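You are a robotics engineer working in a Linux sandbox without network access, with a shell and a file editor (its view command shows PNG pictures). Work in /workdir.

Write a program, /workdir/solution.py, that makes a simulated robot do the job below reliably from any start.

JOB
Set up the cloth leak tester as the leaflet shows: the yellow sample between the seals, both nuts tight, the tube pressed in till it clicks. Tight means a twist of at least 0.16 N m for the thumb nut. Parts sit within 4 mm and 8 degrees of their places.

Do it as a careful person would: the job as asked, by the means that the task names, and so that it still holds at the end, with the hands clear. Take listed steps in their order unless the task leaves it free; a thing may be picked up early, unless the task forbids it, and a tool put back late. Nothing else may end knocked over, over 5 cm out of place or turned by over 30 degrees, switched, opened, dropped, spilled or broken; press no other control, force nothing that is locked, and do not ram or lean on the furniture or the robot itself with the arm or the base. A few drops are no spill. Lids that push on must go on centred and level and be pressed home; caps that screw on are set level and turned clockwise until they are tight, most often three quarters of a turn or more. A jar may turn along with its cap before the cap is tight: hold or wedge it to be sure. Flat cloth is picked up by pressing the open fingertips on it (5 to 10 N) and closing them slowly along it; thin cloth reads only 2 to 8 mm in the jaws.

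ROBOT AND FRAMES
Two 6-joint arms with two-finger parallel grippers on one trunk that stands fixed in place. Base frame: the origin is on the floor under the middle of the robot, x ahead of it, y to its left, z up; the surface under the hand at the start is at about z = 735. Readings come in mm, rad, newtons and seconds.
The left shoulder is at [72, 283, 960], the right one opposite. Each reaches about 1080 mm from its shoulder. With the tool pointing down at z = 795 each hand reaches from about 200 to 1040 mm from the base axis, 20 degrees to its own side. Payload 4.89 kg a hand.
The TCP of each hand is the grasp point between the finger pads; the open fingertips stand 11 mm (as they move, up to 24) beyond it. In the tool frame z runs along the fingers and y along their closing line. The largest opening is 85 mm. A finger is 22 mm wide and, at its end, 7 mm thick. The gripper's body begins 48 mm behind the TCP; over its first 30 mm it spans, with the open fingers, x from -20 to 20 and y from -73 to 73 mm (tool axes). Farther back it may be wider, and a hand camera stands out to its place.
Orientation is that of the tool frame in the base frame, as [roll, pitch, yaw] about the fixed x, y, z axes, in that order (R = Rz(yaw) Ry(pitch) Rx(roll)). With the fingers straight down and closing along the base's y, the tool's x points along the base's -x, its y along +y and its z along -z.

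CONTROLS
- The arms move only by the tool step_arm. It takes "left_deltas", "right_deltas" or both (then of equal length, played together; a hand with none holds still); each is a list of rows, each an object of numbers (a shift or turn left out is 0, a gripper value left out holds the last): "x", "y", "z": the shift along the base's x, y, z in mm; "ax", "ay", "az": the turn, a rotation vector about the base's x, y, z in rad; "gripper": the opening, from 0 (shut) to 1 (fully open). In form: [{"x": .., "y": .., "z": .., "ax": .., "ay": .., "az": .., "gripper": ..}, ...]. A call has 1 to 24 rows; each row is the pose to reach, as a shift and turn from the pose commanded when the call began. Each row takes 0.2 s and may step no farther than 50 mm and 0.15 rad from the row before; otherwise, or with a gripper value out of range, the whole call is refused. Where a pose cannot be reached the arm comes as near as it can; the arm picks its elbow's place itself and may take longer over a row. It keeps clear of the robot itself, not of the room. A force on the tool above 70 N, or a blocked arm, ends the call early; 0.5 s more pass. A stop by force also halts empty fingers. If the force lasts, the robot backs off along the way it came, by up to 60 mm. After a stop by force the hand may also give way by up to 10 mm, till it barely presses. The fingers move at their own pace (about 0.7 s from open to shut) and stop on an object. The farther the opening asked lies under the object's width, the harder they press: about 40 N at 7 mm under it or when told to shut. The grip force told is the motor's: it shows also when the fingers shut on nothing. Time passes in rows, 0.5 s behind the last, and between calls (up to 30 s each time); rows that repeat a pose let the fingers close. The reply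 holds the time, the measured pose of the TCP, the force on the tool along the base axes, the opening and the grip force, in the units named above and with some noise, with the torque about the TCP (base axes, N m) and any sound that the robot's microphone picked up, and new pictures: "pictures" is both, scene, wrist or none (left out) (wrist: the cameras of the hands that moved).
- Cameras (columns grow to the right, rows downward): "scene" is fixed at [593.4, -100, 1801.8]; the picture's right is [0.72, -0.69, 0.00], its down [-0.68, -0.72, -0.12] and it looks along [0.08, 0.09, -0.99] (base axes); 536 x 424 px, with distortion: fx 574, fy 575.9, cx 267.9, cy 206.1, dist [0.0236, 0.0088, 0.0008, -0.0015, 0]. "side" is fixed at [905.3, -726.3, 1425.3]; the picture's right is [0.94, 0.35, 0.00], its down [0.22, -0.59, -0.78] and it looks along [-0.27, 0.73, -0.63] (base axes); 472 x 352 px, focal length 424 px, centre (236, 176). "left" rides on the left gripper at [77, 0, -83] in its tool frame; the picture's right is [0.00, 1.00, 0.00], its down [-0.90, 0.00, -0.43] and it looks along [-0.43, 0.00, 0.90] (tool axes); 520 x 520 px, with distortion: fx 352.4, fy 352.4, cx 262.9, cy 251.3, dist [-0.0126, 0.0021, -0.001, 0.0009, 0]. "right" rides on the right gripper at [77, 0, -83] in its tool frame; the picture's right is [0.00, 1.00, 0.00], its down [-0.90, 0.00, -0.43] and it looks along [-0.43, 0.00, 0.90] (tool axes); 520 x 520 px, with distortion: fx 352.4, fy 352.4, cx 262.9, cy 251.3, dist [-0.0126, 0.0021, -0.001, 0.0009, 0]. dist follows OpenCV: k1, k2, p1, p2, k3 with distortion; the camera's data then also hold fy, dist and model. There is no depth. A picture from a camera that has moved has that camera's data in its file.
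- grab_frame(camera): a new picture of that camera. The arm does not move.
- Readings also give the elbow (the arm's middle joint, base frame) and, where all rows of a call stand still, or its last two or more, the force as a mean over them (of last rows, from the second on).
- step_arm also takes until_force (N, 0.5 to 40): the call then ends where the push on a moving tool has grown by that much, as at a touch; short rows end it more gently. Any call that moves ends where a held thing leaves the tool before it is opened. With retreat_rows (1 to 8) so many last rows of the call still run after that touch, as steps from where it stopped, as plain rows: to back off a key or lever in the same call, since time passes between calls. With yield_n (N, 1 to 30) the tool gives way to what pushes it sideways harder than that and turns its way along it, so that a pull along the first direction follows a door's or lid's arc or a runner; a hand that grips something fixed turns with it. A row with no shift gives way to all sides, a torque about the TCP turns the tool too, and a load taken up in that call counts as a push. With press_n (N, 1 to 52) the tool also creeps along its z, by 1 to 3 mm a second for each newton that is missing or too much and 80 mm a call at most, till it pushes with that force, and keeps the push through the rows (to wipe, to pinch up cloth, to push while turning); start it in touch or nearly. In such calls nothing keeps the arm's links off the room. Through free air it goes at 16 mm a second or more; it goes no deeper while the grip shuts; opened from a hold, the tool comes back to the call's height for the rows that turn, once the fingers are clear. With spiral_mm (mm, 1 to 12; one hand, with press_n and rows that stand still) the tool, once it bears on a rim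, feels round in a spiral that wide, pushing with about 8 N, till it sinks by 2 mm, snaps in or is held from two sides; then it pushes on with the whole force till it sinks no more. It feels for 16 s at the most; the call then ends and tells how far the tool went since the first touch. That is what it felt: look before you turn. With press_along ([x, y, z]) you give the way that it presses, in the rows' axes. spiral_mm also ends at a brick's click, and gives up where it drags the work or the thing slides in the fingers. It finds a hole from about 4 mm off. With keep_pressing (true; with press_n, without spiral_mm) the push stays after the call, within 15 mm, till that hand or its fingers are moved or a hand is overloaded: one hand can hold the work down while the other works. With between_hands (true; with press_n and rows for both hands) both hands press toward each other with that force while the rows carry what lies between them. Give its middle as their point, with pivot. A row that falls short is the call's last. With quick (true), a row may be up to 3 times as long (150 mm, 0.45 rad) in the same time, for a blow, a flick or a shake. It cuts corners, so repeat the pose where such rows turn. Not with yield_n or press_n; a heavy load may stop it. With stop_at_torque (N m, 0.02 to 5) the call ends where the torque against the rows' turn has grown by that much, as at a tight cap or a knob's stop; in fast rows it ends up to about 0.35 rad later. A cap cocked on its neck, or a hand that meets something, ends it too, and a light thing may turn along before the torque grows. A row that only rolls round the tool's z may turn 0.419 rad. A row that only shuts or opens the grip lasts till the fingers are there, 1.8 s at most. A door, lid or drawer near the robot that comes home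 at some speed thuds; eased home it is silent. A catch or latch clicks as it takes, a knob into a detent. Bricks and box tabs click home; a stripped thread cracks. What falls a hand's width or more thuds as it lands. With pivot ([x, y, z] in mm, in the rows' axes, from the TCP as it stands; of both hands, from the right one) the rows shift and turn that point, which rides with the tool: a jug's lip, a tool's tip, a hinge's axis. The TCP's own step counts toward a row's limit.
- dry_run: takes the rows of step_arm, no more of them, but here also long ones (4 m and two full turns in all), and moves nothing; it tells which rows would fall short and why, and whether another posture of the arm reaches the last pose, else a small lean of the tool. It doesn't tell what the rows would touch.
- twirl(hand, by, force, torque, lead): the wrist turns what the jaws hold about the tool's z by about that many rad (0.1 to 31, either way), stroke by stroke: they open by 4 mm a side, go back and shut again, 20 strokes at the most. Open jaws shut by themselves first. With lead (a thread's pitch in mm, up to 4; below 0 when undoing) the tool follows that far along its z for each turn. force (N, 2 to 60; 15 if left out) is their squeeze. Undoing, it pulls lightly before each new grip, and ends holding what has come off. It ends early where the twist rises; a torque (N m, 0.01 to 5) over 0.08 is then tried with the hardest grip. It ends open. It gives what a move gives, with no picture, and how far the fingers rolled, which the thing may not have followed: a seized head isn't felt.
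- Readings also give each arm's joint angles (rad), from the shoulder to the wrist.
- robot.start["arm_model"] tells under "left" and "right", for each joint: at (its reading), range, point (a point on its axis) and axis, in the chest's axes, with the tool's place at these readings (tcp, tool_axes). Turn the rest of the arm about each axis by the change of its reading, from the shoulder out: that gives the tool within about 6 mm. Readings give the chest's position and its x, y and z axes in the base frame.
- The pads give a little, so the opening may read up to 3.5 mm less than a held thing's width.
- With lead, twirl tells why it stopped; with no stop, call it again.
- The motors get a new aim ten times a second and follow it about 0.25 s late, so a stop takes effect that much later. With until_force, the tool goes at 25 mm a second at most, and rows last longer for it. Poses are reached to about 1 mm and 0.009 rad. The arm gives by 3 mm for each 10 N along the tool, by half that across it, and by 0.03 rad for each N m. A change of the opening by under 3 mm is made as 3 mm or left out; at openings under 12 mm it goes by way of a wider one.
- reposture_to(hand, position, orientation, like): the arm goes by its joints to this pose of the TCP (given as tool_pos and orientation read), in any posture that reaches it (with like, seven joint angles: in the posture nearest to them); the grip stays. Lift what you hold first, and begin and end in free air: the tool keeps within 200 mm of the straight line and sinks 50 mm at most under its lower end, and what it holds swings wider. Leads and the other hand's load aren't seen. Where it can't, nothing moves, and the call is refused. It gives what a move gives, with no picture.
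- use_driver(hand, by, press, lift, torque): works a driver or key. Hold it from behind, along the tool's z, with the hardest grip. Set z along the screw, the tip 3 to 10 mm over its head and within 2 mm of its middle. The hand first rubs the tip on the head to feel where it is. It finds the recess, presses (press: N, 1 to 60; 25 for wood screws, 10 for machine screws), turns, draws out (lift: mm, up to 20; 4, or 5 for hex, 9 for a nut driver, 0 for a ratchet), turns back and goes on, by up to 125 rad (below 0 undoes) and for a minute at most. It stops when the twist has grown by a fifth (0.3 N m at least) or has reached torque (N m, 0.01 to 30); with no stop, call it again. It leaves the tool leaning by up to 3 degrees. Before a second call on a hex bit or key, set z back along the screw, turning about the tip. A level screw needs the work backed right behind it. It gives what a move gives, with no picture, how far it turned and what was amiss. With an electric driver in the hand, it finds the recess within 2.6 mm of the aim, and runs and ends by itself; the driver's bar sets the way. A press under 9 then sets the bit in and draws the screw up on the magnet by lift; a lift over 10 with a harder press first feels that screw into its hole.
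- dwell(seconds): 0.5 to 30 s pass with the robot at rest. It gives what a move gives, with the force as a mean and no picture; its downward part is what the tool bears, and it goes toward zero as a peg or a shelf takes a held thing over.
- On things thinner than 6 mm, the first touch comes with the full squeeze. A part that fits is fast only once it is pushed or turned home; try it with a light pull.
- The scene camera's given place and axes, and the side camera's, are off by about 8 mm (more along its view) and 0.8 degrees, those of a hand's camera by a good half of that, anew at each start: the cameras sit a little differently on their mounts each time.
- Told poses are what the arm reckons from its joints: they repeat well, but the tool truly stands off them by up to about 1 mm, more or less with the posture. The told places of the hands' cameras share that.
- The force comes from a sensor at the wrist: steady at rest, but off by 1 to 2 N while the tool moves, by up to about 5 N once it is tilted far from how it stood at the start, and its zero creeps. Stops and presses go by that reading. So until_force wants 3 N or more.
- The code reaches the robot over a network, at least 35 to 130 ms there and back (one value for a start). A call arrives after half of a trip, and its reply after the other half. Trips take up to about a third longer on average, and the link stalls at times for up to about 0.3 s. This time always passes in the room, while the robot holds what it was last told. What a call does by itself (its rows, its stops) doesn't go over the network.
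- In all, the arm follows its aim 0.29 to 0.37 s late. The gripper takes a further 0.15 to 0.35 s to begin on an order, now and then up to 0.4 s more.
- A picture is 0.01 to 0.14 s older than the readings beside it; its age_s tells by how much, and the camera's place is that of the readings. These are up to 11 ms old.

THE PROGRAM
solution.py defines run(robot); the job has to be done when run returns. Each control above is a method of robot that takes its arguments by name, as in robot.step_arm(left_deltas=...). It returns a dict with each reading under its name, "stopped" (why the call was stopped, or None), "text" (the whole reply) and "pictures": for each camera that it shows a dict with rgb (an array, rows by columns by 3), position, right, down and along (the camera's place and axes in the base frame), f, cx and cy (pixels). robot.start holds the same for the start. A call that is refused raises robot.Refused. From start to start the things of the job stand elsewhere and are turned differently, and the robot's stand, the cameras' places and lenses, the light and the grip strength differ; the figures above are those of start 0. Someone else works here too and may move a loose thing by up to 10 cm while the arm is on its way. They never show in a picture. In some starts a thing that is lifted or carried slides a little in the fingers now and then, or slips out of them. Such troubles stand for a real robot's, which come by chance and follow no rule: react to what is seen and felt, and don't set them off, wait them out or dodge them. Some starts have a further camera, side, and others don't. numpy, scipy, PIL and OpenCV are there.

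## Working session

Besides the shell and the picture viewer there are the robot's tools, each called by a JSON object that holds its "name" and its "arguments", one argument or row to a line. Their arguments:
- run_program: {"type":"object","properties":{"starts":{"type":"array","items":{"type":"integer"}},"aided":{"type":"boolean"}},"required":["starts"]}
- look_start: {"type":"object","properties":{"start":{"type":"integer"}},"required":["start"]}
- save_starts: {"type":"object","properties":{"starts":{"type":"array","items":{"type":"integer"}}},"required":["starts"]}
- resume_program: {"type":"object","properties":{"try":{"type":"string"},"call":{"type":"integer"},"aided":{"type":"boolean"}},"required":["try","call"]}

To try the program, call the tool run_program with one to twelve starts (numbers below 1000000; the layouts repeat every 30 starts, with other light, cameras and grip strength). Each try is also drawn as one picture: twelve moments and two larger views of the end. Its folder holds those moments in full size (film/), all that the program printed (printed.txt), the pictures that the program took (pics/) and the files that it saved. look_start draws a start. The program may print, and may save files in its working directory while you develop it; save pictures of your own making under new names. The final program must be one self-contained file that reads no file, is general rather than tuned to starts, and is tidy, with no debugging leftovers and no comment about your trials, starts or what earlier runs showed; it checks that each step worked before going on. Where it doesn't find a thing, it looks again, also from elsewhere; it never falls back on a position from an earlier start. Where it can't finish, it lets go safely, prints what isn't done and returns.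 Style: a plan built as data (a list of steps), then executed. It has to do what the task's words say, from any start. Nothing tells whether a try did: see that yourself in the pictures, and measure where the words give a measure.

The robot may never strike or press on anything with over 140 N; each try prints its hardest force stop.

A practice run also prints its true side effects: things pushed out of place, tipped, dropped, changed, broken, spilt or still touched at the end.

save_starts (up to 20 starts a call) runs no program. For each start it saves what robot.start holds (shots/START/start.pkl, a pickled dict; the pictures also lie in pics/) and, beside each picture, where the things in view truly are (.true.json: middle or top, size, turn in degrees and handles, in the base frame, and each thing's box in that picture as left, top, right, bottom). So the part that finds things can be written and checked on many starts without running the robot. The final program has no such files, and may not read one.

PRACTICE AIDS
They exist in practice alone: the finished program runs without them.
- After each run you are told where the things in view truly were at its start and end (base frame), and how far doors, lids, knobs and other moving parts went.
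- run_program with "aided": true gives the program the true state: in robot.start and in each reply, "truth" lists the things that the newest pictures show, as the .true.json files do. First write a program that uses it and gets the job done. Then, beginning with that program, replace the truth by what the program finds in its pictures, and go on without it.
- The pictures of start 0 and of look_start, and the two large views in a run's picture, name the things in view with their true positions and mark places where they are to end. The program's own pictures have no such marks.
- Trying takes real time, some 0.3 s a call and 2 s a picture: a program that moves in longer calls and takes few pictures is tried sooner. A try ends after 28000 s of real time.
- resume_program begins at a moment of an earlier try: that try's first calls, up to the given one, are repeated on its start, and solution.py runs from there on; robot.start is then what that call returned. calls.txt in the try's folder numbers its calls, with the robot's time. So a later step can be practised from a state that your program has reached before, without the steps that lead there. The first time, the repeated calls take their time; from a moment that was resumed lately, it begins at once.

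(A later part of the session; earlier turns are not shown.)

```bash
cd /workdir && cat src/70_job.py src/80_run.py
```

```text
# ---------------------------------------------------------------------------------------- the plan

@dataclass(frozen=True)
class Step:
    action: str         # the method of Job that carries it out
    part: str
    shape: Shape
    host: str           # what the part goes onto
    seat: tuple         # where its foot ends up, in the host's frame
    depth: float        # how far it is guided before it gets there
    slack: float = 2.5  # how far above its seat it may be left by this step
    drop: float = 0     # how far it may sink by itself, if the fingertips touch down before it does
    pecks: int = 1      # at how many spots it is brought down, if it is caught
    spirals: int = 3    # and how often it feels round about at each

    @property
    def rise(self):
        """From how high above its seat the part is brought down."""
        return max(self.depth + 10, 40)


PLAN = [
    Step("put", "cup", CUP, "base", (0, 0, 17), 4.5),
    Step("put", "sleeve 1", SLEEVE, "base", (RODS[0], 0, 15.3), 108),
    Step("put", "sleeve 2", SLEEVE, "base", (RODS[1], 0, 15.3), 108),
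    Step("put", "well plate", WELL_PLATE, "base", (0, 0, 70.5), 52.5),
    Step("put", "seal 1", SEAL, "well plate", (0, 0, 8.5), 21, slack=3.5, drop=2),
    Step("put", "hoop", HOOP, "well plate", (0, 0, 14.7), 15),
    Step("put", "seal 2", SEAL, "well plate", (0, 0, 23.7), 6, slack=3.5, drop=2),
    Step("put", "clamp plate", CLAMP_PLATE, "base", (0, 0, 100.5), 22.5),
    Step("put", "nut 1", NUT, "base", (RODS[0], 0, 108.5), 14.5, slack=11),
    Step("tighten", "nut 1", NUT, "base", (RODS[0], 0, 108.5), 14.5),
    Step("put", "nut 2", NUT, "base", (RODS[1], 0, 108.5), 14.5, slack=11),
    Step("tighten", "nut 2", NUT, "base", (RODS[1], 0, 108.5), 14.5),
    Step("tighten", "nut 1", NUT, "base", (RODS[0], 0, 108.5), 14.5),
    Step("put", "tube", TUBE, "clamp plate", (0, 0, 8.5), 15.5, slack=5, pecks=19, spirals=0),
    Step("press", "tube", TUBE, "clamp plate", (0, 0, 8.5), 15.5),
    Step("put", "funnel", FUNNEL, "tube", (0, 0, 129), 21, slack=3.5),
]
PUTS = {step.part: step for step in PLAN if step.action == "put"}

ATTEMPTS = 10           # at each step
SEARCHES = 3            # for a part that is nowhere to be seen
EASY = 1.3              # up to this cost of a way, the other arm is not asked
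PITCH = 1.25            # of the rods' thread
TIGHT = 0.27            # N m to which the nuts are turned; the job asks for 0.16
PUSHES = (22, 36, 50)   # N with which the tube is pressed, until it clicks
STRAIGHT_DOWN = [0, 0, -1]
PECKS = [spun(Z, (spot + ring / 2) * PI / 3)[:3, 0] * radius
         for ring, radius in enumerate((0, 1.1, 1.9, 2.2)) for spot in range(6 if radius else 1)]


class Job:
    """Carries out the plan with one arm at a time, while the other one is parked out of the way."""

    def __init__(self, robot):
        self.robot, self.world = robot, World()
        self.arm, self.idle = Arm(robot, "right", self.world), Arm(robot, "left", self.world)
        self.seated = {}    # the step that put each part in, and how far above its seat it is

    # ---- the two arms

    def calibrate_camera(self, views, side=0):
        """Finds how the camera of the arm at work sits, from these views of the base and some closer ones."""
        world, base = self.world, self.world.base
        sides = (0, 0.45), (PI / 2, 0), (0, -0.45), (-PI / 2, 0), (3, 0)
        close = self.pictures([(base.middle - 20 * Z, 280, side + yaw, tilt) for yaw, tilt in sides])
        tester = base.topped([world.things[part] for part in self.seated])
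        loose = [thing for thing in world.others("base") if thing.name not in self.seated]
        self.place_tester(base.at(calibrate(tester, views + close, self.arm.mount, loose)))
        self.arm.is_calibrated = True

    def swap(self):
        """Parks the arm at work and brings in the other one."""
        self.arm.travel(PARKED, FULL_OPENING)
        self.arm, self.idle = self.idle, self.arm
        if not self.arm.is_calibrated:
            try:
                self.calibrate_camera(self.pictures([(self.world.base.middle, 420, yaw, 0) for yaw in (0, PI / 2)]))
            except Trouble:
                self.swap()
                self.idle.is_fit = False
                raise

    def choose(self, plan):
        """The way that the plan gives for the arm at work; or for the other one, if it does much better."""
        way = plan(self.arm)
        if not way or way.cost > EASY and self.idle.is_fit:
            other = plan(self.idle)
            if other and (not way or other.cost < way.cost - 0.5):
                self.swap()
                return other
        return way

    # ---- finding things

    def pictures(self, outlooks):
        """Views of targets, each from a distance and a side; those that cannot be taken are left out."""
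        views, ahead = [], turn_of(self.world.board[:3, :3])[2] + PI / 2
        for target, distance, yaw, tilt in outlooks:
            with suppress(NoWay):
                self.arm.travel(self.arm.outlook(target, distance, pointing(ahead + yaw, tilt)), FULL_OPENING)
                views.append(self.arm.look())
        if not views:
            raise NoWay("the camera cannot be brought to look there")
        return views

    def survey(self, number):
        """Views of the whole table, from other places each time."""
        spot = self.world.spot
        if self.arm.side != "right":
            self.swap()
        if number % 2 == 0:
            return self.pictures([(spot(x, 0), 480, 0, 0.1 * number) for x in (-360, -120, 120, 360)])
        places = [(x, -90) for x in (450, 225, 0, -225, -450)] + [(x, 130) for x in (-450, -225, 0, 225, 450)]
        return self.pictures([(spot(x, y), 350, number * PI / 2, 0) for x, y in places])

    def get_bearings(self, attempt):
        """Finds the board, the way the hand camera sits, and the parts."""
        world = self.world
        scenes = [View(self.robot.start["pictures"]["scene"])]
        if attempt:
            self.arm.travel(TUCKED)
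            scenes.append(View(self.robot.grab_frame(camera="scene")["pictures"]["scene"]))
        world.board[:] = find_board(scenes, BOARD_TOP)
        self.idle.travel(PARKED)
        views = self.survey(attempt)
        base = world.search("base", BASE, views, world.spot(0, 20), 60)
        if not base or base.match < MAYBE:
            raise Trouble("the tester's base was not found")
        world.things["base"] = base
        self.calibrate_camera(views, attempt)
        world.board[:] = world.base.pose @ inverse(BASE_ON_BOARD)
        for step in sorted(PUTS.values(), key=lambda step: -step.shape.half.prod()):
            thing = world.find(step.part, step.shape, views)
            if thing:
                world.things[step.part] = thing

    def take_stock(self):
        """Looks again for the parts that are missing or in doubt, so that none is left in the hand's way unknown."""
        for step in PUTS.values():
            thing = self.world.things.get(step.part)
            if thing and thing.match < SURE + 0.08:
                self.world.lose(thing)
        for step in PUTS.values():
            if step.part not in self.world.things:
                with suppress(Trouble):
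                    self.persist(lambda attempt: self.locate(step), 1)

    def look_closely(self, step, around, radius, side):
        """The best guess at a part near a point, seen from three sides. It may be caught on the way to its seat."""
        world = self.world
        around = np.r_[around[:2], world.ground(around[None], step.part)[0] + 15]
        sides = (0, 0.2), (1.9, 0), (-1.9, 0)
        views = self.pictures([(around, 200 + radius, side + yaw, tilt) for yaw, tilt in sides])
        guesses = [world.find(step.part, step.shape, views, around, radius)]
        if step.host in world.things and norm(self.seat(step)[:2, 3] - around[:2]) < radius:
            thing, others = Thing(step.part, step.shape, self.seat(step)), world.others(step.part)
            caught = seek(thing, views, grid(span(3, 1), span(3, 1), np.arange(step.depth + 6)), SEATED, others)
            guesses.append(world.refine(caught, views))
        return best_of(guesses)

    def leads(self, step):
        """Places where a part may be, each with a radius: where it was last, then what shows all over the table."""
        if step.part in self.world.lost:
            yield self.world.lost[step.part], 130
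        shun = []
        for number in range(3):
            views = self.survey(number)
            for _ in range(2):
                guess = self.world.find(step.part, step.shape, views, shun=shun)
                if not guess:
                    break
                shun.append(guess.middle)
                yield guess.middle, 50

    def locate(self, step):
        """Follows the leads until one of them is convincing; the more have failed, the less it takes."""
        best = None
        for number, (place, radius) in enumerate(self.leads(step)):
            with suppress(NoWay):
                best = best_of([best, self.look_closely(step, place, radius, number)])
            if best and best.match > max(GOOD - 0.04 * number, SURE):
                break
        if not best or best.match < SURE:
            raise Missing(f"the {step.part} is nowhere to be seen")
        self.world.things[step.part] = best

    def follow(self, name, view):
        """Brings a part and its neighbours up to date from a picture; any of them may have been moved."""
        world = self.world
        old = world.things[name]
        thing = world.refine(old, [*old.views, view])
        unmoved = agreement(thing, [view], world.others(name))
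        if unmoved < GOOD:
            moved = world.refine(old, [view])
            if moved.match < GOOD:
                moved = best_of([moved, world.find(name, old.shape, [view], old.middle, 120)])
            if unmoved < max(moved.match - 0.2, SURE - 0.08) or thing.match < SURE:
                thing = moved
        if thing.match < SURE:
            world.lose(old)
            raise Trouble(f"the {name} is not where it was")
        world.things[name] = thing
        for other in world.others(name):
            if other.name not in ("base", *self.seated) and norm(other.middle - thing.middle) < 200:
                if fit(other, [view], RESTING, world.others(other.name)).match < SURE:
                    moved = world.search(other.name, other.shape, [view], thing.middle, 90)
                    if moved and moved.match > GOOD and norm(moved.middle - other.middle) < 120:
                        world.things[other.name] = moved

    # ---- the tester as it grows

    def seat(self, step):
        return self.world.things[step.host].pose @ frame(step.seat)

    def goal(self, step):
        """The pose down to which the hand must be able to bring the part."""
        return shifted(self.seat(step), step.drop * Z)

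    def height(self, step, thing):
        """How far the part is above its seat, and how far it is off to the side or out of true there."""
        pose = inverse(self.seat(step)) @ thing.pose
        middle = carry(pose, [thing.shape.middle])[0] - thing.shape.middle
        return middle[2], norm(middle[:2]) + 40 * thing.at(pose).tilt

    def place_tester(self, base):
        self.world.things["base"] = base
        for part, (step, height) in self.seated.items():
            self.world.things[part].pose = self.seat(step) @ frame(height * Z)

    def sight_host(self, step, view):
        """Brings the tester up to date from a picture, so that the seat is known as this view has it."""
        world, arm = self.world, self.arm
        for name in dict.fromkeys(["base", step.host]):
            others = [other for other in world.others(name) if other.name != step.part]
            others += [arm.held if arm.load else world.things[step.part]]
            seen = fit(world.things[name], [view], STANDING, others, reaches=(3, 2.5, 2, 2))
            if seen.match > SURE and name == "base":
                self.place_tester(seen)
            elif seen.match > SURE:
                world.things[name] = seen

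    def review(self, target):
        """Views of a point on the tester from three sides. The tester is sought if it is not where it was."""
        views = self.pictures([(target, 220, yaw, 0.2) for yaw in (0, 1.9, -1.9)])
        base, others = self.world.base, self.world.others("base")
        seen = seek(base, views, grid(span(5, 0.5), span(5, 0.5), [0]), STANDING, others)
        if seen.match < SURE:
            shifts, turns = grid(span(110, 1.5), span(110, 1.5), [0]), grid([0], [0], span(0.4, 0.04))
            seen = seek(base, views, shifts, (3, 3, 0.3, 0.0005, 0.0005, 0.05), others, turns=turns)
        if seen.match > SURE:
            self.place_tester(seen)
        return views

    def sight_seated(self, step, views):
        """The part as it shows at its seat or a little above it; aside of it, where that suits the pictures better."""
        thing, others = Thing(step.part, step.shape, self.seat(step)), self.world.others(step.part)
        heights = np.arange(-1, max(step.slack, 3) + 1, 0.5)
        centred, aside = (seek(thing, views, grid(span(half, 0.5), span(half, 0.5), heights), SEATED, others,
                               reaches=(3, 2.5, 2, 2)) for half in (0, 2))
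        return aside if aside.match > centred.match + 0.07 else centred

    def is_seated(self, step, thing):
        height, offset = self.height(step, thing)
        return -3 < height < step.slack and offset < 4

    def verify(self, step):
        """Looks whether the part sits where it should; from elsewhere too, if the first look leaves doubt."""
        view = self.arm.look()
        self.sight_host(step, view)
        thing = self.sight_seated(step, [view])
        if thing.match < SURE + 0.08 or not self.is_seated(step, thing):
            thing = self.sight_seated(step, self.review(thing.middle))
        if thing.match < SURE - 0.05 or not self.is_seated(step, thing):
            self.seated.pop(step.part, None)
            self.world.lose(thing)
            raise Trouble(f"the {step.part} does not sit where it should")
        height = self.height(step, thing)[0] if step.slack > 4 else 0
        self.seated[step.part] = step, height
        self.world.things[step.part] = thing.at(self.seat(step) @ frame(height * Z))

    # ---- handling

    def plan_pick(self, step):
        """The way to take the part: for its seat, or else for a rest from which it can be taken anew."""
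        world = self.world
        thing = world.unsunk(world.things[step.part])
        aims = [(alike(step.shape, self.goal(step)), step.rise)]
        tilts = [0] + [tilt for tilt in sorted(step.shape.fallen) if 0.5 < tilt < thing.tilt + 0.3]
        aims += [(world.free_rests(thing, rest), 40) for rest in world.rests(step.shape, tilts, 1)]
        for goals, rise in aims:
            way = self.choose(lambda arm: plan_grasp(arm, thing, goals, rise))
            if way:
                return way
        world.lose(thing)
        raise Trouble(f"there is no way to take the {step.part}")

    def approach(self, step):
        """Brings the hand over the part, and after it if it is not where it was. Gives the way down to it."""
        way = self.plan_pick(step)
        for _ in range(5):
            self.arm.travel(way.lane[-1], FULL_OPENING)
            self.follow(step.part, self.arm.look())
            way = self.plan_pick(step)
            distance, angle = apart(self.arm.pose, way.lane[-1])
            if distance < 12 and angle < 0.15:
                return way
        raise Trouble(f"the {step.part} does not stay in one place")

    def pick_up(self, step):
        way = self.approach(step)
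        world, arm, tool = self.world, self.arm, inverse(way.pose) @ way.lane[0]
        world.misses.append(way.lane[0])    # until the part is seen to come along
        if arm.play(through([arm.pose, *way.lane[::-1]], 4.5), way.opening, until_force=8):
            raise Trouble(f"the fingers met something on their way to the {step.part}")
        thing, views, others = Thing(step.part, step.shape.plain, way.pose), [arm.look()], world.others(step.part)
        thing = best_of([seek(thing, views, grid(span(half, 0.5), span(half, 0.5), [0]), FLANKED, others)
                         for half in (0, 5)])
        if thing.match < SURE - 0.1:
            raise Trouble(f"the {step.part} is not between the fingers")
        grasp = shifted(thing.pose @ tool, -step.shape.sink * Z)
        if apart(arm.pose, grasp)[0] > 0.7:
            arm.glide(grasp, 2)
        offset = (inverse(thing.pose @ tool) @ arm.pose)[:3, 3] * (1, 0, 1)
        arm.rest(step.shape.grip[0] - step.shape.squeeze)
        if not -4.5 < arm.read("width") - step.shape.held_width < 4.5 + step.shape.squash or not arm.is_gripping:
            raise Trouble(f"the fingers did not get the {step.part}")
        arm.load = Thing(step.part, step.shape, inverse(tool @ frame(offset)))
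        if arm.play(through([arm.pose, shifted(arm.pose, LIFT * Z)], 8)):
            raise Trouble(f"the {step.part} did not come along")
        world.misses.pop()
        self.sight_load(arm.look())

    def sight_load(self, view):
        """Brings the pose of the part in the fingers up to date, if the picture shows it well enough."""
        arm, shape = self.arm, self.arm.load.shape
        held = replace(arm.held, shape=replace(shape, clear=shape is TUBE))
        axes, others = arm.pose[:3, :3], self.world.others(held.name)
        pivot = arm.pose @ frame((fingertip(arm.opening) - 8) * Z)
        widths = arm.read("width") - np.array([1, 0.2, 1.8]) if shape.squash else [shape.grip[0]]
        squashes = [np.diag([1, width / shape.grip[0], 1, 1]) for width in widths]
        best = (SURE - 0.1, arm.load)
        for angles, slides, doubt in SLIDES:
            swung = pivot @ spun(Y, angles) @ inverse(pivot) @ held.pose
            shifts = grid(slides, [0], slides) @ axes.T
            scores = np.array([scan(held.at(pose @ squashes[0]), [view], shifts) for pose in swung])
            which, shift = np.unravel_index(scores.argmax(), scores.shape)
            for squash in squashes:
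                start = held.at(shifted(swung[which], shifts[shift]) @ squash)
                seen = fit(start, [view], doubt, others, axes, (3, 2.5, 2, 2) if doubt is GRIPPED else REACHES)
                pose = seen.pose @ inverse(squash)
                moved = norm(carry(pose, shape.hull) - carry(held.pose, shape.hull)).max()
                merit = seen.match - min(0.008 * moved, 0.15)
                best = max(best, (merit, arm.load.at(inverse(arm.pose) @ pose)), key=lambda pair: pair[0])
            if best[0] > GOOD:
                break
        arm.load = best[1]

    def lower(self, gap, slow_from=0):
        """Goes straight down from `gap` above a seat until the part touches; slowly where it is likely to."""
        heights = [gap]
        while heights[-1] > -6 or len(heights) < 3:
            heights.append(heights[-1] - (1.2 if heights[-1] < 7 or heights[-1] > slow_from else 4))
        self.arm.play(shifted(self.arm.pose, np.outer(np.array(heights[1:]) - gap, Z)), until_force=6)

    def feel(self, step):
        """Feels the part down into its seat, round about where it is caught on an edge. Tells whether it got there."""
        arm = self.arm
        for spirals in range(step.spirals + 1):
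            if spirals:
                arm.rest(press_n=9, spiral_mm=1 + spirals, press_along=STRAIGHT_DOWN)
            self.lower(self.height(step, arm.held)[0], step.depth - 18)
            if spirals or not -2 < self.height(step, arm.held)[0] < step.slack - 0.5:
                self.sight_load(arm.look())
            height, offset = self.height(step, arm.held)
            if height < step.slack - 0.5 or offset > 5:
                break
        return height < step.slack - 0.5

    def insert(self, step, way):
        """Lines the part up over its seat and brings it down, each time a little aside of the try before.

        Tells whether it got there; if not, the part is over its seat again.
        """
        arm, turn_in_seat, over = self.arm, inverse(self.goal(step)) @ way.pose, (step.depth + 3) * Z
        start = self.line_up(step) @ turn_in_seat @ inverse(arm.load.pose)
        distance, angle = apart(way.lane[0], shifted(start, step.drop * Z))
        if distance > 7 or angle > 0.06:
            return False
        arm.glide(shifted(start, over), 4)
        for aside in PECKS[:step.pecks]:
            miss = (self.line_up(step) - arm.held.pose @ inverse(turn_in_seat))[:3, 3] + over + aside
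            if norm(miss[:2]) > 8:
                break
            if norm(miss[:2]) > 0.2:
                arm.glide(shifted(arm.pose, miss), 2)
            if self.feel(step):
                return True
            arm.rise(max(step.depth + 4 - self.height(step, arm.held)[0], 5))
        arm.rise(way.lane[-1][2, 3] - arm.pose[2, 3])
        return False

    def line_up(self, step):
        """Looks at the part in the fingers and at its seat. Gives the seat."""
        view = self.arm.look()
        self.sight_load(view)
        self.sight_host(step, view)
        return self.seat(step)

    def deliver(self, step):
        """Takes the part in the fingers to its seat and lets it go there. Tells whether that worked."""
        arm = self.arm
        for _ in range(4):
            way = best_way(arm, arm.load, alike(step.shape, self.goal(step)), inverse(arm.load.pose), step.rise)
            if not way:
                break
            arm.convey(way.lane[-1])
            if self.insert(step, way):
                self.let_go(way)
                return True
        return False

    def let_go(self, way):
        arm = self.arm
        self.world.things[arm.load.name], arm.load = arm.held, None
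        arm.rest(way.opening)
        if arm.rise(way.lane[-1][2, 3] - way.lane[0][2, 3]):
            raise Trouble("the hand did not come free")

    def set_down(self):
        """Puts the part in the fingers down on a free place of the board."""
        arm = self.arm
        way = plan_rest(arm)
        if not way:
            raise Trouble(f"there is no place to put the {arm.load.name} down")
        arm.convey(way.lane[-1])
        self.lower(arm.pose[2, 3] - way.lane[0][2, 3])
        self.let_go(way)

    # ---- the steps

    def put(self, step):
        """Brings the part to its seat, by way of other places and holds where that is needed."""
        self.world.sounds.clear()
        for _ in range(4):
            if not self.arm.load:
                if step.part not in self.world.things:
                    self.locate(step)
                if self.is_seated(step, self.world.things[step.part]):
                    return self.verify(step)
                self.pick_up(step)
            if self.deliver(step):
                return self.verify(step)
            self.set_down()
            self.review(self.seat(step)[:3, 3])
        raise Trouble(f"no hold on the {step.part} gets it to its seat")

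    def tighten(self, step):
        """Runs the nut down its rod until it takes the twist, looking after each go how far it has come."""
        nut, hold = self.world.things[step.part], holds(step.shape)[0]
        way = self.choose(lambda arm: best_way(arm, nut, alike(nut.shape, nut.pose), hold.tool, 22))
        if not way:
            raise Trouble(f"the hand cannot get over the {step.part}")
        arm, loose, stopped = self.arm, replace(step, slack=step.depth), None
        arm.travel(way.lane[-1], way.opening)
        for _ in range(7):
            view = arm.look()
            self.sight_host(step, view)
            nut = self.sight_seated(loose, [view])
            if nut.match < SURE:
                nut = nut.at(self.seat(step) @ frame(self.seated[step.part][1] * Z))
            height = self.height(step, nut)[0]
            self.seated[step.part] = step, height
            if stopped:
                break
            centred = nut.pose[:3, 3] + (max(-height, 0) + hold.tool[2, 3]) * Z
            upright = frame(centred, swing(arm.pose[:3, 2], -Z) @ arm.pose[:3, :3])
            if arm.play(through([arm.pose, upright], 3), until_force=8):
                raise Trouble(f"the fingers met something on their way to the {step.part}")
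            angle = float(2 * PI * np.clip(height / PITCH + 1, 1, 4.9))
            stopped = arm.command("twirl", hand=arm.side, by=angle, force=15, torque=TIGHT, lead=PITCH)["stopped"]
        arm.rise(40)
        if not stopped or "twist" not in stopped or height > step.slack:
            raise Trouble(f"the {step.part} did not come tight")
        self.verify(step)

    def press(self, step):
        """Presses on the tube's rim with the fingertips, harder each time, until it clicks."""
        world, tube = self.world, self.world.things[step.part]
        way = self.choose(lambda arm: plan_press(arm, tube))
        if not way:
            raise Trouble(f"the hand cannot get over the {step.part}")
        arm, touch, rim = self.arm, way.lane[0], [step.shape.height * Z]
        arm.travel(way.lane[-1], way.opening)
        seen = fit(tube, [arm.look()], (1, 1, 0.5, 0.02, 0.02, 0.01), world.others(step.part))
        if seen.match > SURE:
            touch = shifted(touch, (carry(seen.pose, rim) - carry(way.pose, rim))[0])
        arm.glide(shifted(touch, 4 * Z), 4)
        if not arm.play(through([arm.pose, shifted(touch, -5 * Z)], 1), until_force=5):
            raise Trouble(f"the fingers missed the {step.part}")
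        for push in PUSHES:
            if not self.has_clicked():
                arm.rest(rows=8, press_n=push, press_along=STRAIGHT_DOWN)
        arm.rise(35)
        arm.rest(FULL_OPENING)
        if not self.has_clicked():
            raise Trouble(f"the {step.part} did not click")
        self.verify(step)

    def has_clicked(self):
        return any("snap" in sound or "click" in sound for sound in self.world.sounds)

    def carry_out(self, step):
        if step.action != "put" and step.part not in self.seated:
            self.put(PUTS[step.part])
        getattr(self, step.action)(step)

    def recover(self):
        """Gets the hand up and clear, with its part if it still has it."""
        arm = self.arm
        arm.rest(None if arm.load else arm.opening + 12)
        if arm.pose[2, 3] < self.world.board[2, 3] + 330:
            arm.rise(30 if arm.load else 125)

    def persist(self, action, attempts=ATTEMPTS):
        """Tries an action until it works, with the hand brought clear after each failure."""
        searches = 0
        for attempt in range(attempts):
            try:
                return action(attempt)
            except Trouble as trouble:
                print(f"Trouble: {trouble}")
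                with suppress(Trouble):
                    self.recover()
                searches += isinstance(trouble, Missing)
                if searches == SEARCHES:
                    break
        raise Trouble("too many attempts have failed")

    def withdraw(self):
        """Puts down what is still in the fingers and takes the hand away from the work."""
        if self.arm.load:
            self.set_down()
        self.arm.travel(TUCKED, FULL_OPENING)


def run(robot):
    job, left = Job(robot), list(PLAN)
    try:
        job.persist(job.get_bearings)
        job.take_stock()
        while left:
            job.persist(lambda attempt: job.carry_out(left[0]))
            left.pop(0)
    except Trouble:
        print("Not done:", ", ".join(f"{step.action} the {step.part}" for step in left))
    try:
        job.persist(lambda attempt: job.withdraw(), 3)
    except Trouble:
        print("Not done: taking the hand clear")
```

{"name": "run_program", "arguments": {
  "starts": [262,263,264,266,267,268]
}}

```text
start 262: the program ran to its end; ended at 802 s after 278 calls; force stops 0; side effects: none; picture: runs/029_start262/film.png
truly, at the start (base frame, mm): drip cup middle [591.0, -88.0, 769.0], turned -59.0 degrees; leg sleeve middle [660.0, -207.0, 773.0], turned 112.0 degrees; leg sleeve middle [564.0, -17.0, 773.0], turned 63.0 degrees; well plate middle [576.0, 53.0, 769.0], turned -45.0 degrees; seal ring middle [700.0, 78.0, 757.0], turned -45.0 degrees; seal ring middle [640.0, 138.0, 757.0], turned -45.0 degrees; cloth sample hoop middle [580.0, 198.0, 758.0], turned -45.0 degrees; clamp plate middle [902.0, -272.0, 766.0], turned -45.0 degrees; funnel middle [1042.0, -276.0, 776.0], turned 7.0 degrees; thumb nut middle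 [781.0, -308.0, 753.0], turned -45.0 degrees; thumb nut middle [831.0, -357.0, 753.0], turned -45.0 degrees; sight tube middle [937.0, -152.0, 821.0], turned -45.0 degrees; grey work board middle [739.0, -110.0, 753.0], turned -45.0 degrees; tester base middle [753.0, -95.0, 807.0], turned -45.0 degrees; tester leaflet middle [939.0, 83.0, 868.0], turned -45.0 degrees
truly, at the end (base frame, mm): drip cup middle [753.0, -96.0, 785.0], turned -5.0 degrees; leg sleeve middle [712.0, -54.0, 789.0], turned 127.0 degrees; leg sleeve middle [794.0, -137.0, 789.0], turned 91.0 degrees; well plate middle [753.0, -95.0, 832.0], turned -45.0 degrees; seal ring middle [773.0, -43.0, 765.0], turned -74.0 degrees; seal ring middle [753.0, -95.0, 828.0], turned -75.0 degrees; cloth sample hoop middle [754.0, -96.0, 835.0], turned -115.0 degrees; clamp plate middle [902.0, -272.0, 766.0], turned -45.0 degrees; funnel middle [1042.0, -276.0, 776.0], turned 7.0 degrees; thumb nut middle [781.0, -308.0, 753.0], turned -45.0 degrees; thumb nut middle [831.0, -357.0, 753.0], turned -45.0 degrees; sight tube middle [937.0, -152.0, 821.0], turned -45.0 degrees
t101 Trouble: the cup slipped out of the fingers
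t345 Trouble: the sleeve 2 slipped out of the fingers
t431 Trouble: the well plate slipped out of the fingers
t618 Trouble: the seal 2 slipped out of the fingers
t656 Trouble: the seal 2 is not between the fingers
t671 Trouble: the seal 2 is not between the fingers
t687 Trouble: the seal 2 is not between the fingers
t702 Trouble: the seal 2 is not between the fingers
t719 Trouble: the seal 2 is not between the fingers
t736 Trouble: the seal 2 is not between the fingers
t754 Trouble: the seal 2 is not between the fingers
t773 Trouble: the seal 2 is not between the fingers
t791 Trouble: the seal 2 is not between the fingers
t797 Not done: put the seal 2, put the clamp plate, put the nut 1, tighten the nut 1, put the nut 2, tighten the nut 2, tighten the nut 1, put the tube, press the tube, put the funnel

start 263: the program ran to its end; ended at 852 s after 246 calls; force stops 0; side effects: none; picture: runs/029_start263/film.png
truly, at the start (base frame, mm): drip cup middle [422.0, 50.0, 769.0], turned -111.0 degrees; leg sleeve middle [661.0, -248.0, 773.0], turned 117.0 degrees; leg sleeve middle [634.0, 217.0, 773.0], turned 20.0 degrees; well plate middle [612.0, 18.0, 769.0], turned -45.0 degrees; seal ring middle [735.0, 42.0, 757.0], turned -45.0 degrees; seal ring middle [675.0, 103.0, 757.0], turned -45.0 degrees; cloth sample hoop middle [615.0, 163.0, 758.0], turned -45.0 degrees; clamp plate middle [937.0, -308.0, 766.0], turned -45.0 degrees; funnel middle [1085.0, -317.0, 776.0], turned -14.0 degrees; thumb nut middle [817.0, -343.0, 753.0], turned -45.0 degrees; thumb nut middle [868.0, -408.0, 753.0], turned 163.0 degrees; sight tube middle [972.0, -187.0, 821.0], turned -45.0 degrees; tester leaflet middle [969.0, 49.0, 868.0], turned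 -45.0 degrees; grey work board middle [774.0, -145.0, 753.0], turned -45.0 degrees; tester base middle [788.0, -131.0, 807.0], turned -45.0 degrees
truly, at the end (base frame, mm): drip cup middle [788.0, -131.0, 785.0], turned -141.0 degrees; leg sleeve middle [748.0, -90.0, 789.0], turned 162.0 degrees; leg sleeve middle [784.0, 102.0, 768.0], turned 26.0 degrees; well plate middle [612.0, 18.0, 769.0], turned -45.0 degrees; seal ring middle [735.0, 42.0, 757.0], turned -45.0 degrees; seal ring middle [675.0, 103.0, 757.0], turned -45.0 degrees; cloth sample hoop middle [615.0, 163.0, 758.0], turned -45.0 degrees; clamp plate middle [937.0, -308.0, 766.0], turned -45.0 degrees; funnel middle [1085.0, -317.0, 776.0], turned -14.0 degrees; thumb nut middle [817.0, -343.0, 753.0], turned -45.0 degrees; thumb nut middle [868.0, -408.0, 753.0], turned 163.0 degrees; sight tube middle [972.0, -187.0, 821.0], turned -45.0 degrees
t232 Trouble: the sleeve 2 slipped out of the fingers
t377 Trouble: the sleeve 2 is nowhere to be seen
t604 Trouble: the sleeve 2 is nowhere to be seen
t828 Trouble: the sleeve 2 is nowhere to be seen
t848 Not done: put the sleeve 2, put the well plate, put the seal 1, put the hoop, put the seal 2, put the clamp plate, put the nut 1, tighten the nut 1, put the nut 2, tighten the nut 2, tighten the nut 1, put the tube, press the tube, put the funnel

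start 264: the program ran to its end; ended at 1255 s after 376 calls; force stops 0; side effects: none; picture: runs/029_start264/film.png
truly, at the start (base frame, mm): drip cup middle [561.0, -33.0, 769.0], turned -51.0 degrees; leg sleeve middle [392.0, 69.0, 773.0], turned 127.0 degrees; leg sleeve middle [443.0, 104.0, 773.0], turned -89.0 degrees; well plate middle [576.0, 53.0, 769.0], turned -45.0 degrees; seal ring middle [700.0, 78.0, 757.0], turned -45.0 degrees; seal ring middle [640.0, 138.0, 757.0], turned -45.0 degrees; cloth sample hoop middle [580.0, 198.0, 758.0], turned -45.0 degrees; clamp plate middle [902.0, -272.0, 766.0], turned -45.0 degrees; funnel middle [738.0, -255.0, 776.0], turned 107.0 degrees; thumb nut middle [781.0, -308.0, 753.0], turned -45.0 degrees; thumb nut middle [838.0, -336.0, 753.0], turned -125.0 degrees; sight tube middle [937.0, -152.0, 821.0], turned -45.0 degrees; tester base middle [753.0, -95.0, 807.0], turned -45.0 degrees; grey work board middle [739.0, -110.0, 753.0], turned -45.0 degrees
truly, at the end (base frame, mm): drip cup middle [753.0, -95.0, 785.0], turned -37.0 degrees; leg sleeve middle [794.0, -136.0, 789.0], turned 94.0 degrees; leg sleeve middle [712.0, -54.0, 789.0], turned -102.0 degrees; well plate middle [754.0, -96.0, 832.0], turned -45.0 degrees; seal ring middle [754.0, -97.0, 843.0], turned -33.0 degrees; seal ring middle [754.0, -96.0, 828.0], turned -39.0 degrees; cloth sample hoop middle [754.0, -96.0, 835.0], turned -120.0 degrees; clamp plate middle [754.0, -96.0, 858.0], turned -45.0 degrees; funnel middle [755.0, -96.0, 1013.0], turned 152.0 degrees; thumb nut middle [712.0, -54.0, 862.0], turned -179.0 degrees; thumb nut middle [794.0, -137.0, 862.0], turned 134.0 degrees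; sight tube middle [754.0, -96.0, 930.0], turned -10.0 degrees
truly, parts that move: door lever turns from 0 (shut) to 40 (open) degrees: -0 at the start, -0 to -0 on the way, -0 at the end
t136 Trouble: the sleeve 1 slipped out of the fingers
t335 Trouble: the seal 1 slipped out of the fingers
t461 Trouble: the seal 2 slipped out of the fingers
t822 Trouble: the nut 2 slipped out of the fingers
t1118 Trouble: the tube slipped out of the fingers

start 266: the program ran to its end; ended at 1290 s after 396 calls; force stops 0; side effects: none; picture: runs/029_start266/film.png
truly, at the start (base frame, mm): drip cup middle [374.0, -316.0, 769.0], turned -107.0 degrees; leg sleeve middle [343.0, -245.0, 773.0], turned -122.0 degrees; leg sleeve middle [411.0, -384.0, 773.0], turned -3.0 degrees; well plate middle [495.0, -270.0, 769.0], turned -90.0 degrees; seal ring middle [600.0, -340.0, 757.0], turned -90.0 degrees; seal ring middle [600.0, -255.0, 757.0], turned -90.0 degrees; cloth sample hoop middle [600.0, -170.0, 758.0], turned -90.0 degrees; clamp plate middle [495.0, -730.0, 766.0], turned -90.0 degrees; funnel middle [409.0, -498.0, 776.0], turned -10.0 degrees; thumb nut middle [396.0, -681.0, 753.0], turned -72.0 degrees; thumb nut middle [385.0, -740.0, 753.0], turned -90.0 degrees; sight tube middle [605.0, -670.0, 821.0], turned -90.0 degrees; tester base middle [515.0, -500.0, 807.0], turned -90.0 degrees; grey work board middle [495.0, -500.0, 753.0], turned -90.0 degrees; tester leaflet middle [771.0, -470.0, 868.0], turned -90.0 degrees
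truly, at the end (base frame, mm): drip cup middle [516.0, -499.0, 785.0], turned -121.0 degrees; leg sleeve middle [515.0, -441.0, 789.0], turned -145.0 degrees; leg sleeve middle [515.0, -557.0, 789.0], turned -3.0 degrees; well plate middle [515.0, -500.0, 832.0], turned -90.0 degrees; seal ring middle [514.0, -500.0, 843.0], turned -124.0 degrees; seal ring middle [514.0, -500.0, 828.0], turned -76.0 degrees; cloth sample hoop middle [514.0, -500.0, 835.0], turned -166.0 degrees; clamp plate middle [515.0, -500.0, 858.0], turned -90.0 degrees; funnel middle [514.0, -501.0, 1013.0], turned -39.0 degrees; thumb nut middle [515.0, -442.0, 862.0], turned 127.0 degrees; thumb nut middle [515.0, -558.0, 862.0], turned 157.0 degrees; sight tube middle [515.0, -500.0, 930.0], turned -61.0 degrees
t93 Trouble: the cup is not between the fingers
t161 Trouble: the sleeve 1 slipped out of the fingers
t360 Trouble: the seal 1 slipped out of the fingers
t641 Trouble: the nut 1 slipped out of the fingers
t915 Trouble: the nut 2 slipped out of the fingers

start 267: the program ran to its end; ended at 1436 s after 425 calls; force stops 0; side effects: none; picture: runs/029_start267/film.png
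truly, at the start (base frame, mm): drip cup middle [471.0, -140.0, 769.0], turned 35.0 degrees; leg sleeve middle [438.0, -384.0, 773.0], turned -60.0 degrees; leg sleeve middle [375.0, -93.0, 773.0], turned -80.0 degrees; well plate middle [495.0, -270.0, 769.0], turned -90.0 degrees; seal ring middle [600.0, -340.0, 757.0], turned -90.0 degrees; seal ring middle [600.0, -255.0, 757.0], turned -90.0 degrees; cloth sample hoop middle [600.0, -170.0, 758.0], turned -90.0 degrees; clamp plate middle [495.0, -730.0, 766.0], turned -90.0 degrees; funnel middle [637.0, -817.0, 776.0], turned -46.0 degrees; thumb nut middle [385.0, -670.0, 753.0], turned -90.0 degrees; thumb nut middle [385.0, -740.0, 753.0], turned -90.0 degrees; sight tube middle [605.0, -670.0, 821.0], turned -90.0 degrees; tester base middle [515.0, -500.0, 807.0], turned -90.0 degrees; grey work board middle [495.0, -500.0, 753.0], turned -90.0 degrees; tester leaflet middle [770.0, -500.0, 868.0], turned -90.0 degrees
truly, at the end (base frame, mm): drip cup middle [515.0, -500.0, 785.0], turned 15.0 degrees; leg sleeve middle [515.0, -442.0, 789.0], turned -95.0 degrees; leg sleeve middle [516.0, -558.0, 789.0], turned -101.0 degrees; well plate middle [514.0, -500.0, 832.0], turned -90.0 degrees; seal ring middle [515.0, -500.0, 843.0], turned -120.0 degrees; seal ring middle [514.0, -501.0, 828.0], turned -45.0 degrees; cloth sample hoop middle [515.0, -500.0, 835.0], turned -165.0 degrees; clamp plate middle [515.0, -500.0, 858.0], turned -90.0 degrees; funnel middle [516.0, -501.0, 1013.0], turned 6.0 degrees; thumb nut middle [515.0, -442.0, 862.0], turned 142.0 degrees; thumb nut middle [515.0, -558.0, 862.0], turned 110.0 degrees; sight tube middle [515.0, -500.0, 930.0], turned -89.0 degrees
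t103 Trouble: the cup slipped out of the fingers
t141 Trouble: the fingers met something on their way to the cup
t217 Trouble: the sleeve 1 slipped out of the fingers
t312 Trouble: the sleeve 2 slipped out of the fingers
t769 Trouble: the nut 1 slipped out of the fingers
t1363 Trouble: the funnel slipped out of the fingers

start 268: the program ran to its end; ended at 1577 s after 484 calls; force stops 0; side effects: none; picture: runs/029_start268/film.png
truly, at the start (base frame, mm): drip cup middle [528.0, 242.0, 769.0], turned 146.0 degrees; leg sleeve middle [442.0, 149.0, 773.0], turned -34.0 degrees; leg sleeve middle [490.0, 131.0, 773.0], turned 46.0 degrees; well plate middle [612.0, 88.0, 769.0], turned -45.0 degrees; seal ring middle [735.0, 113.0, 757.0], turned -45.0 degrees; seal ring middle [675.0, 173.0, 757.0], turned -45.0 degrees; cloth sample hoop middle [615.0, 233.0, 758.0], turned -45.0 degrees; clamp plate middle [937.0, -237.0, 766.0], turned -45.0 degrees; funnel middle [909.0, -23.0, 776.0], turned 47.0 degrees; thumb nut middle [797.0, -272.0, 753.0], turned -67.0 degrees; thumb nut middle [866.0, -322.0, 753.0], turned -45.0 degrees; sight tube middle [972.0, -117.0, 821.0], turned -45.0 degrees; grey work board middle [774.0, -74.0, 753.0], turned -45.0 degrees; tester base middle [788.0, -60.0, 807.0], turned -45.0 degrees
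truly, at the end (base frame, mm): drip cup middle [788.0, -61.0, 785.0], turned 145.0 degrees; leg sleeve middle [747.0, -19.0, 789.0], turned -48.0 degrees; leg sleeve middle [829.0, -101.0, 789.0], turned 116.0 degrees; well plate middle [789.0, -60.0, 832.0], turned -45.0 degrees; seal ring middle [788.0, -62.0, 828.0], turned -71.0 degrees; seal ring middle [788.0, -61.0, 843.0], turned -59.0 degrees; cloth sample hoop middle [788.0, -60.0, 835.0], turned -37.0 degrees; clamp plate middle [788.0, -61.0, 858.0], turned -45.0 degrees; funnel middle [789.0, -61.0, 1013.0], turned 75.0 degrees; thumb nut middle [747.0, -19.0, 862.0], turned 163.0 degrees; thumb nut middle [829.0, -102.0, 862.0], turned -173.0 degrees; sight tube middle [788.0, -61.0, 930.0], turned -66.0 degrees
truly, parts that move: door lever turns from 0 (shut) to 40 (open) degrees: -0 at the start, -0 to -0 on the way, -0 at the end
t143 Trouble: the sleeve 1 slipped out of the fingers
t233 Trouble: the sleeve 2 slipped out of the fingers
t277 Trouble: the sleeve 2 slipped out of the fingers
t366 Trouble: the well plate slipped out of the fingers
t478 Trouble: the seal 1 slipped out of the fingers
t564 Trouble: the hoop slipped out of the fingers
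t598 Trouble: the hoop is not between the fingers
t667 Trouble: the seal 2 slipped out of the fingers
t750 Trouble: the clamp plate slipped out of the fingers
t1328 Trouble: the tube slipped out of the fingers
```

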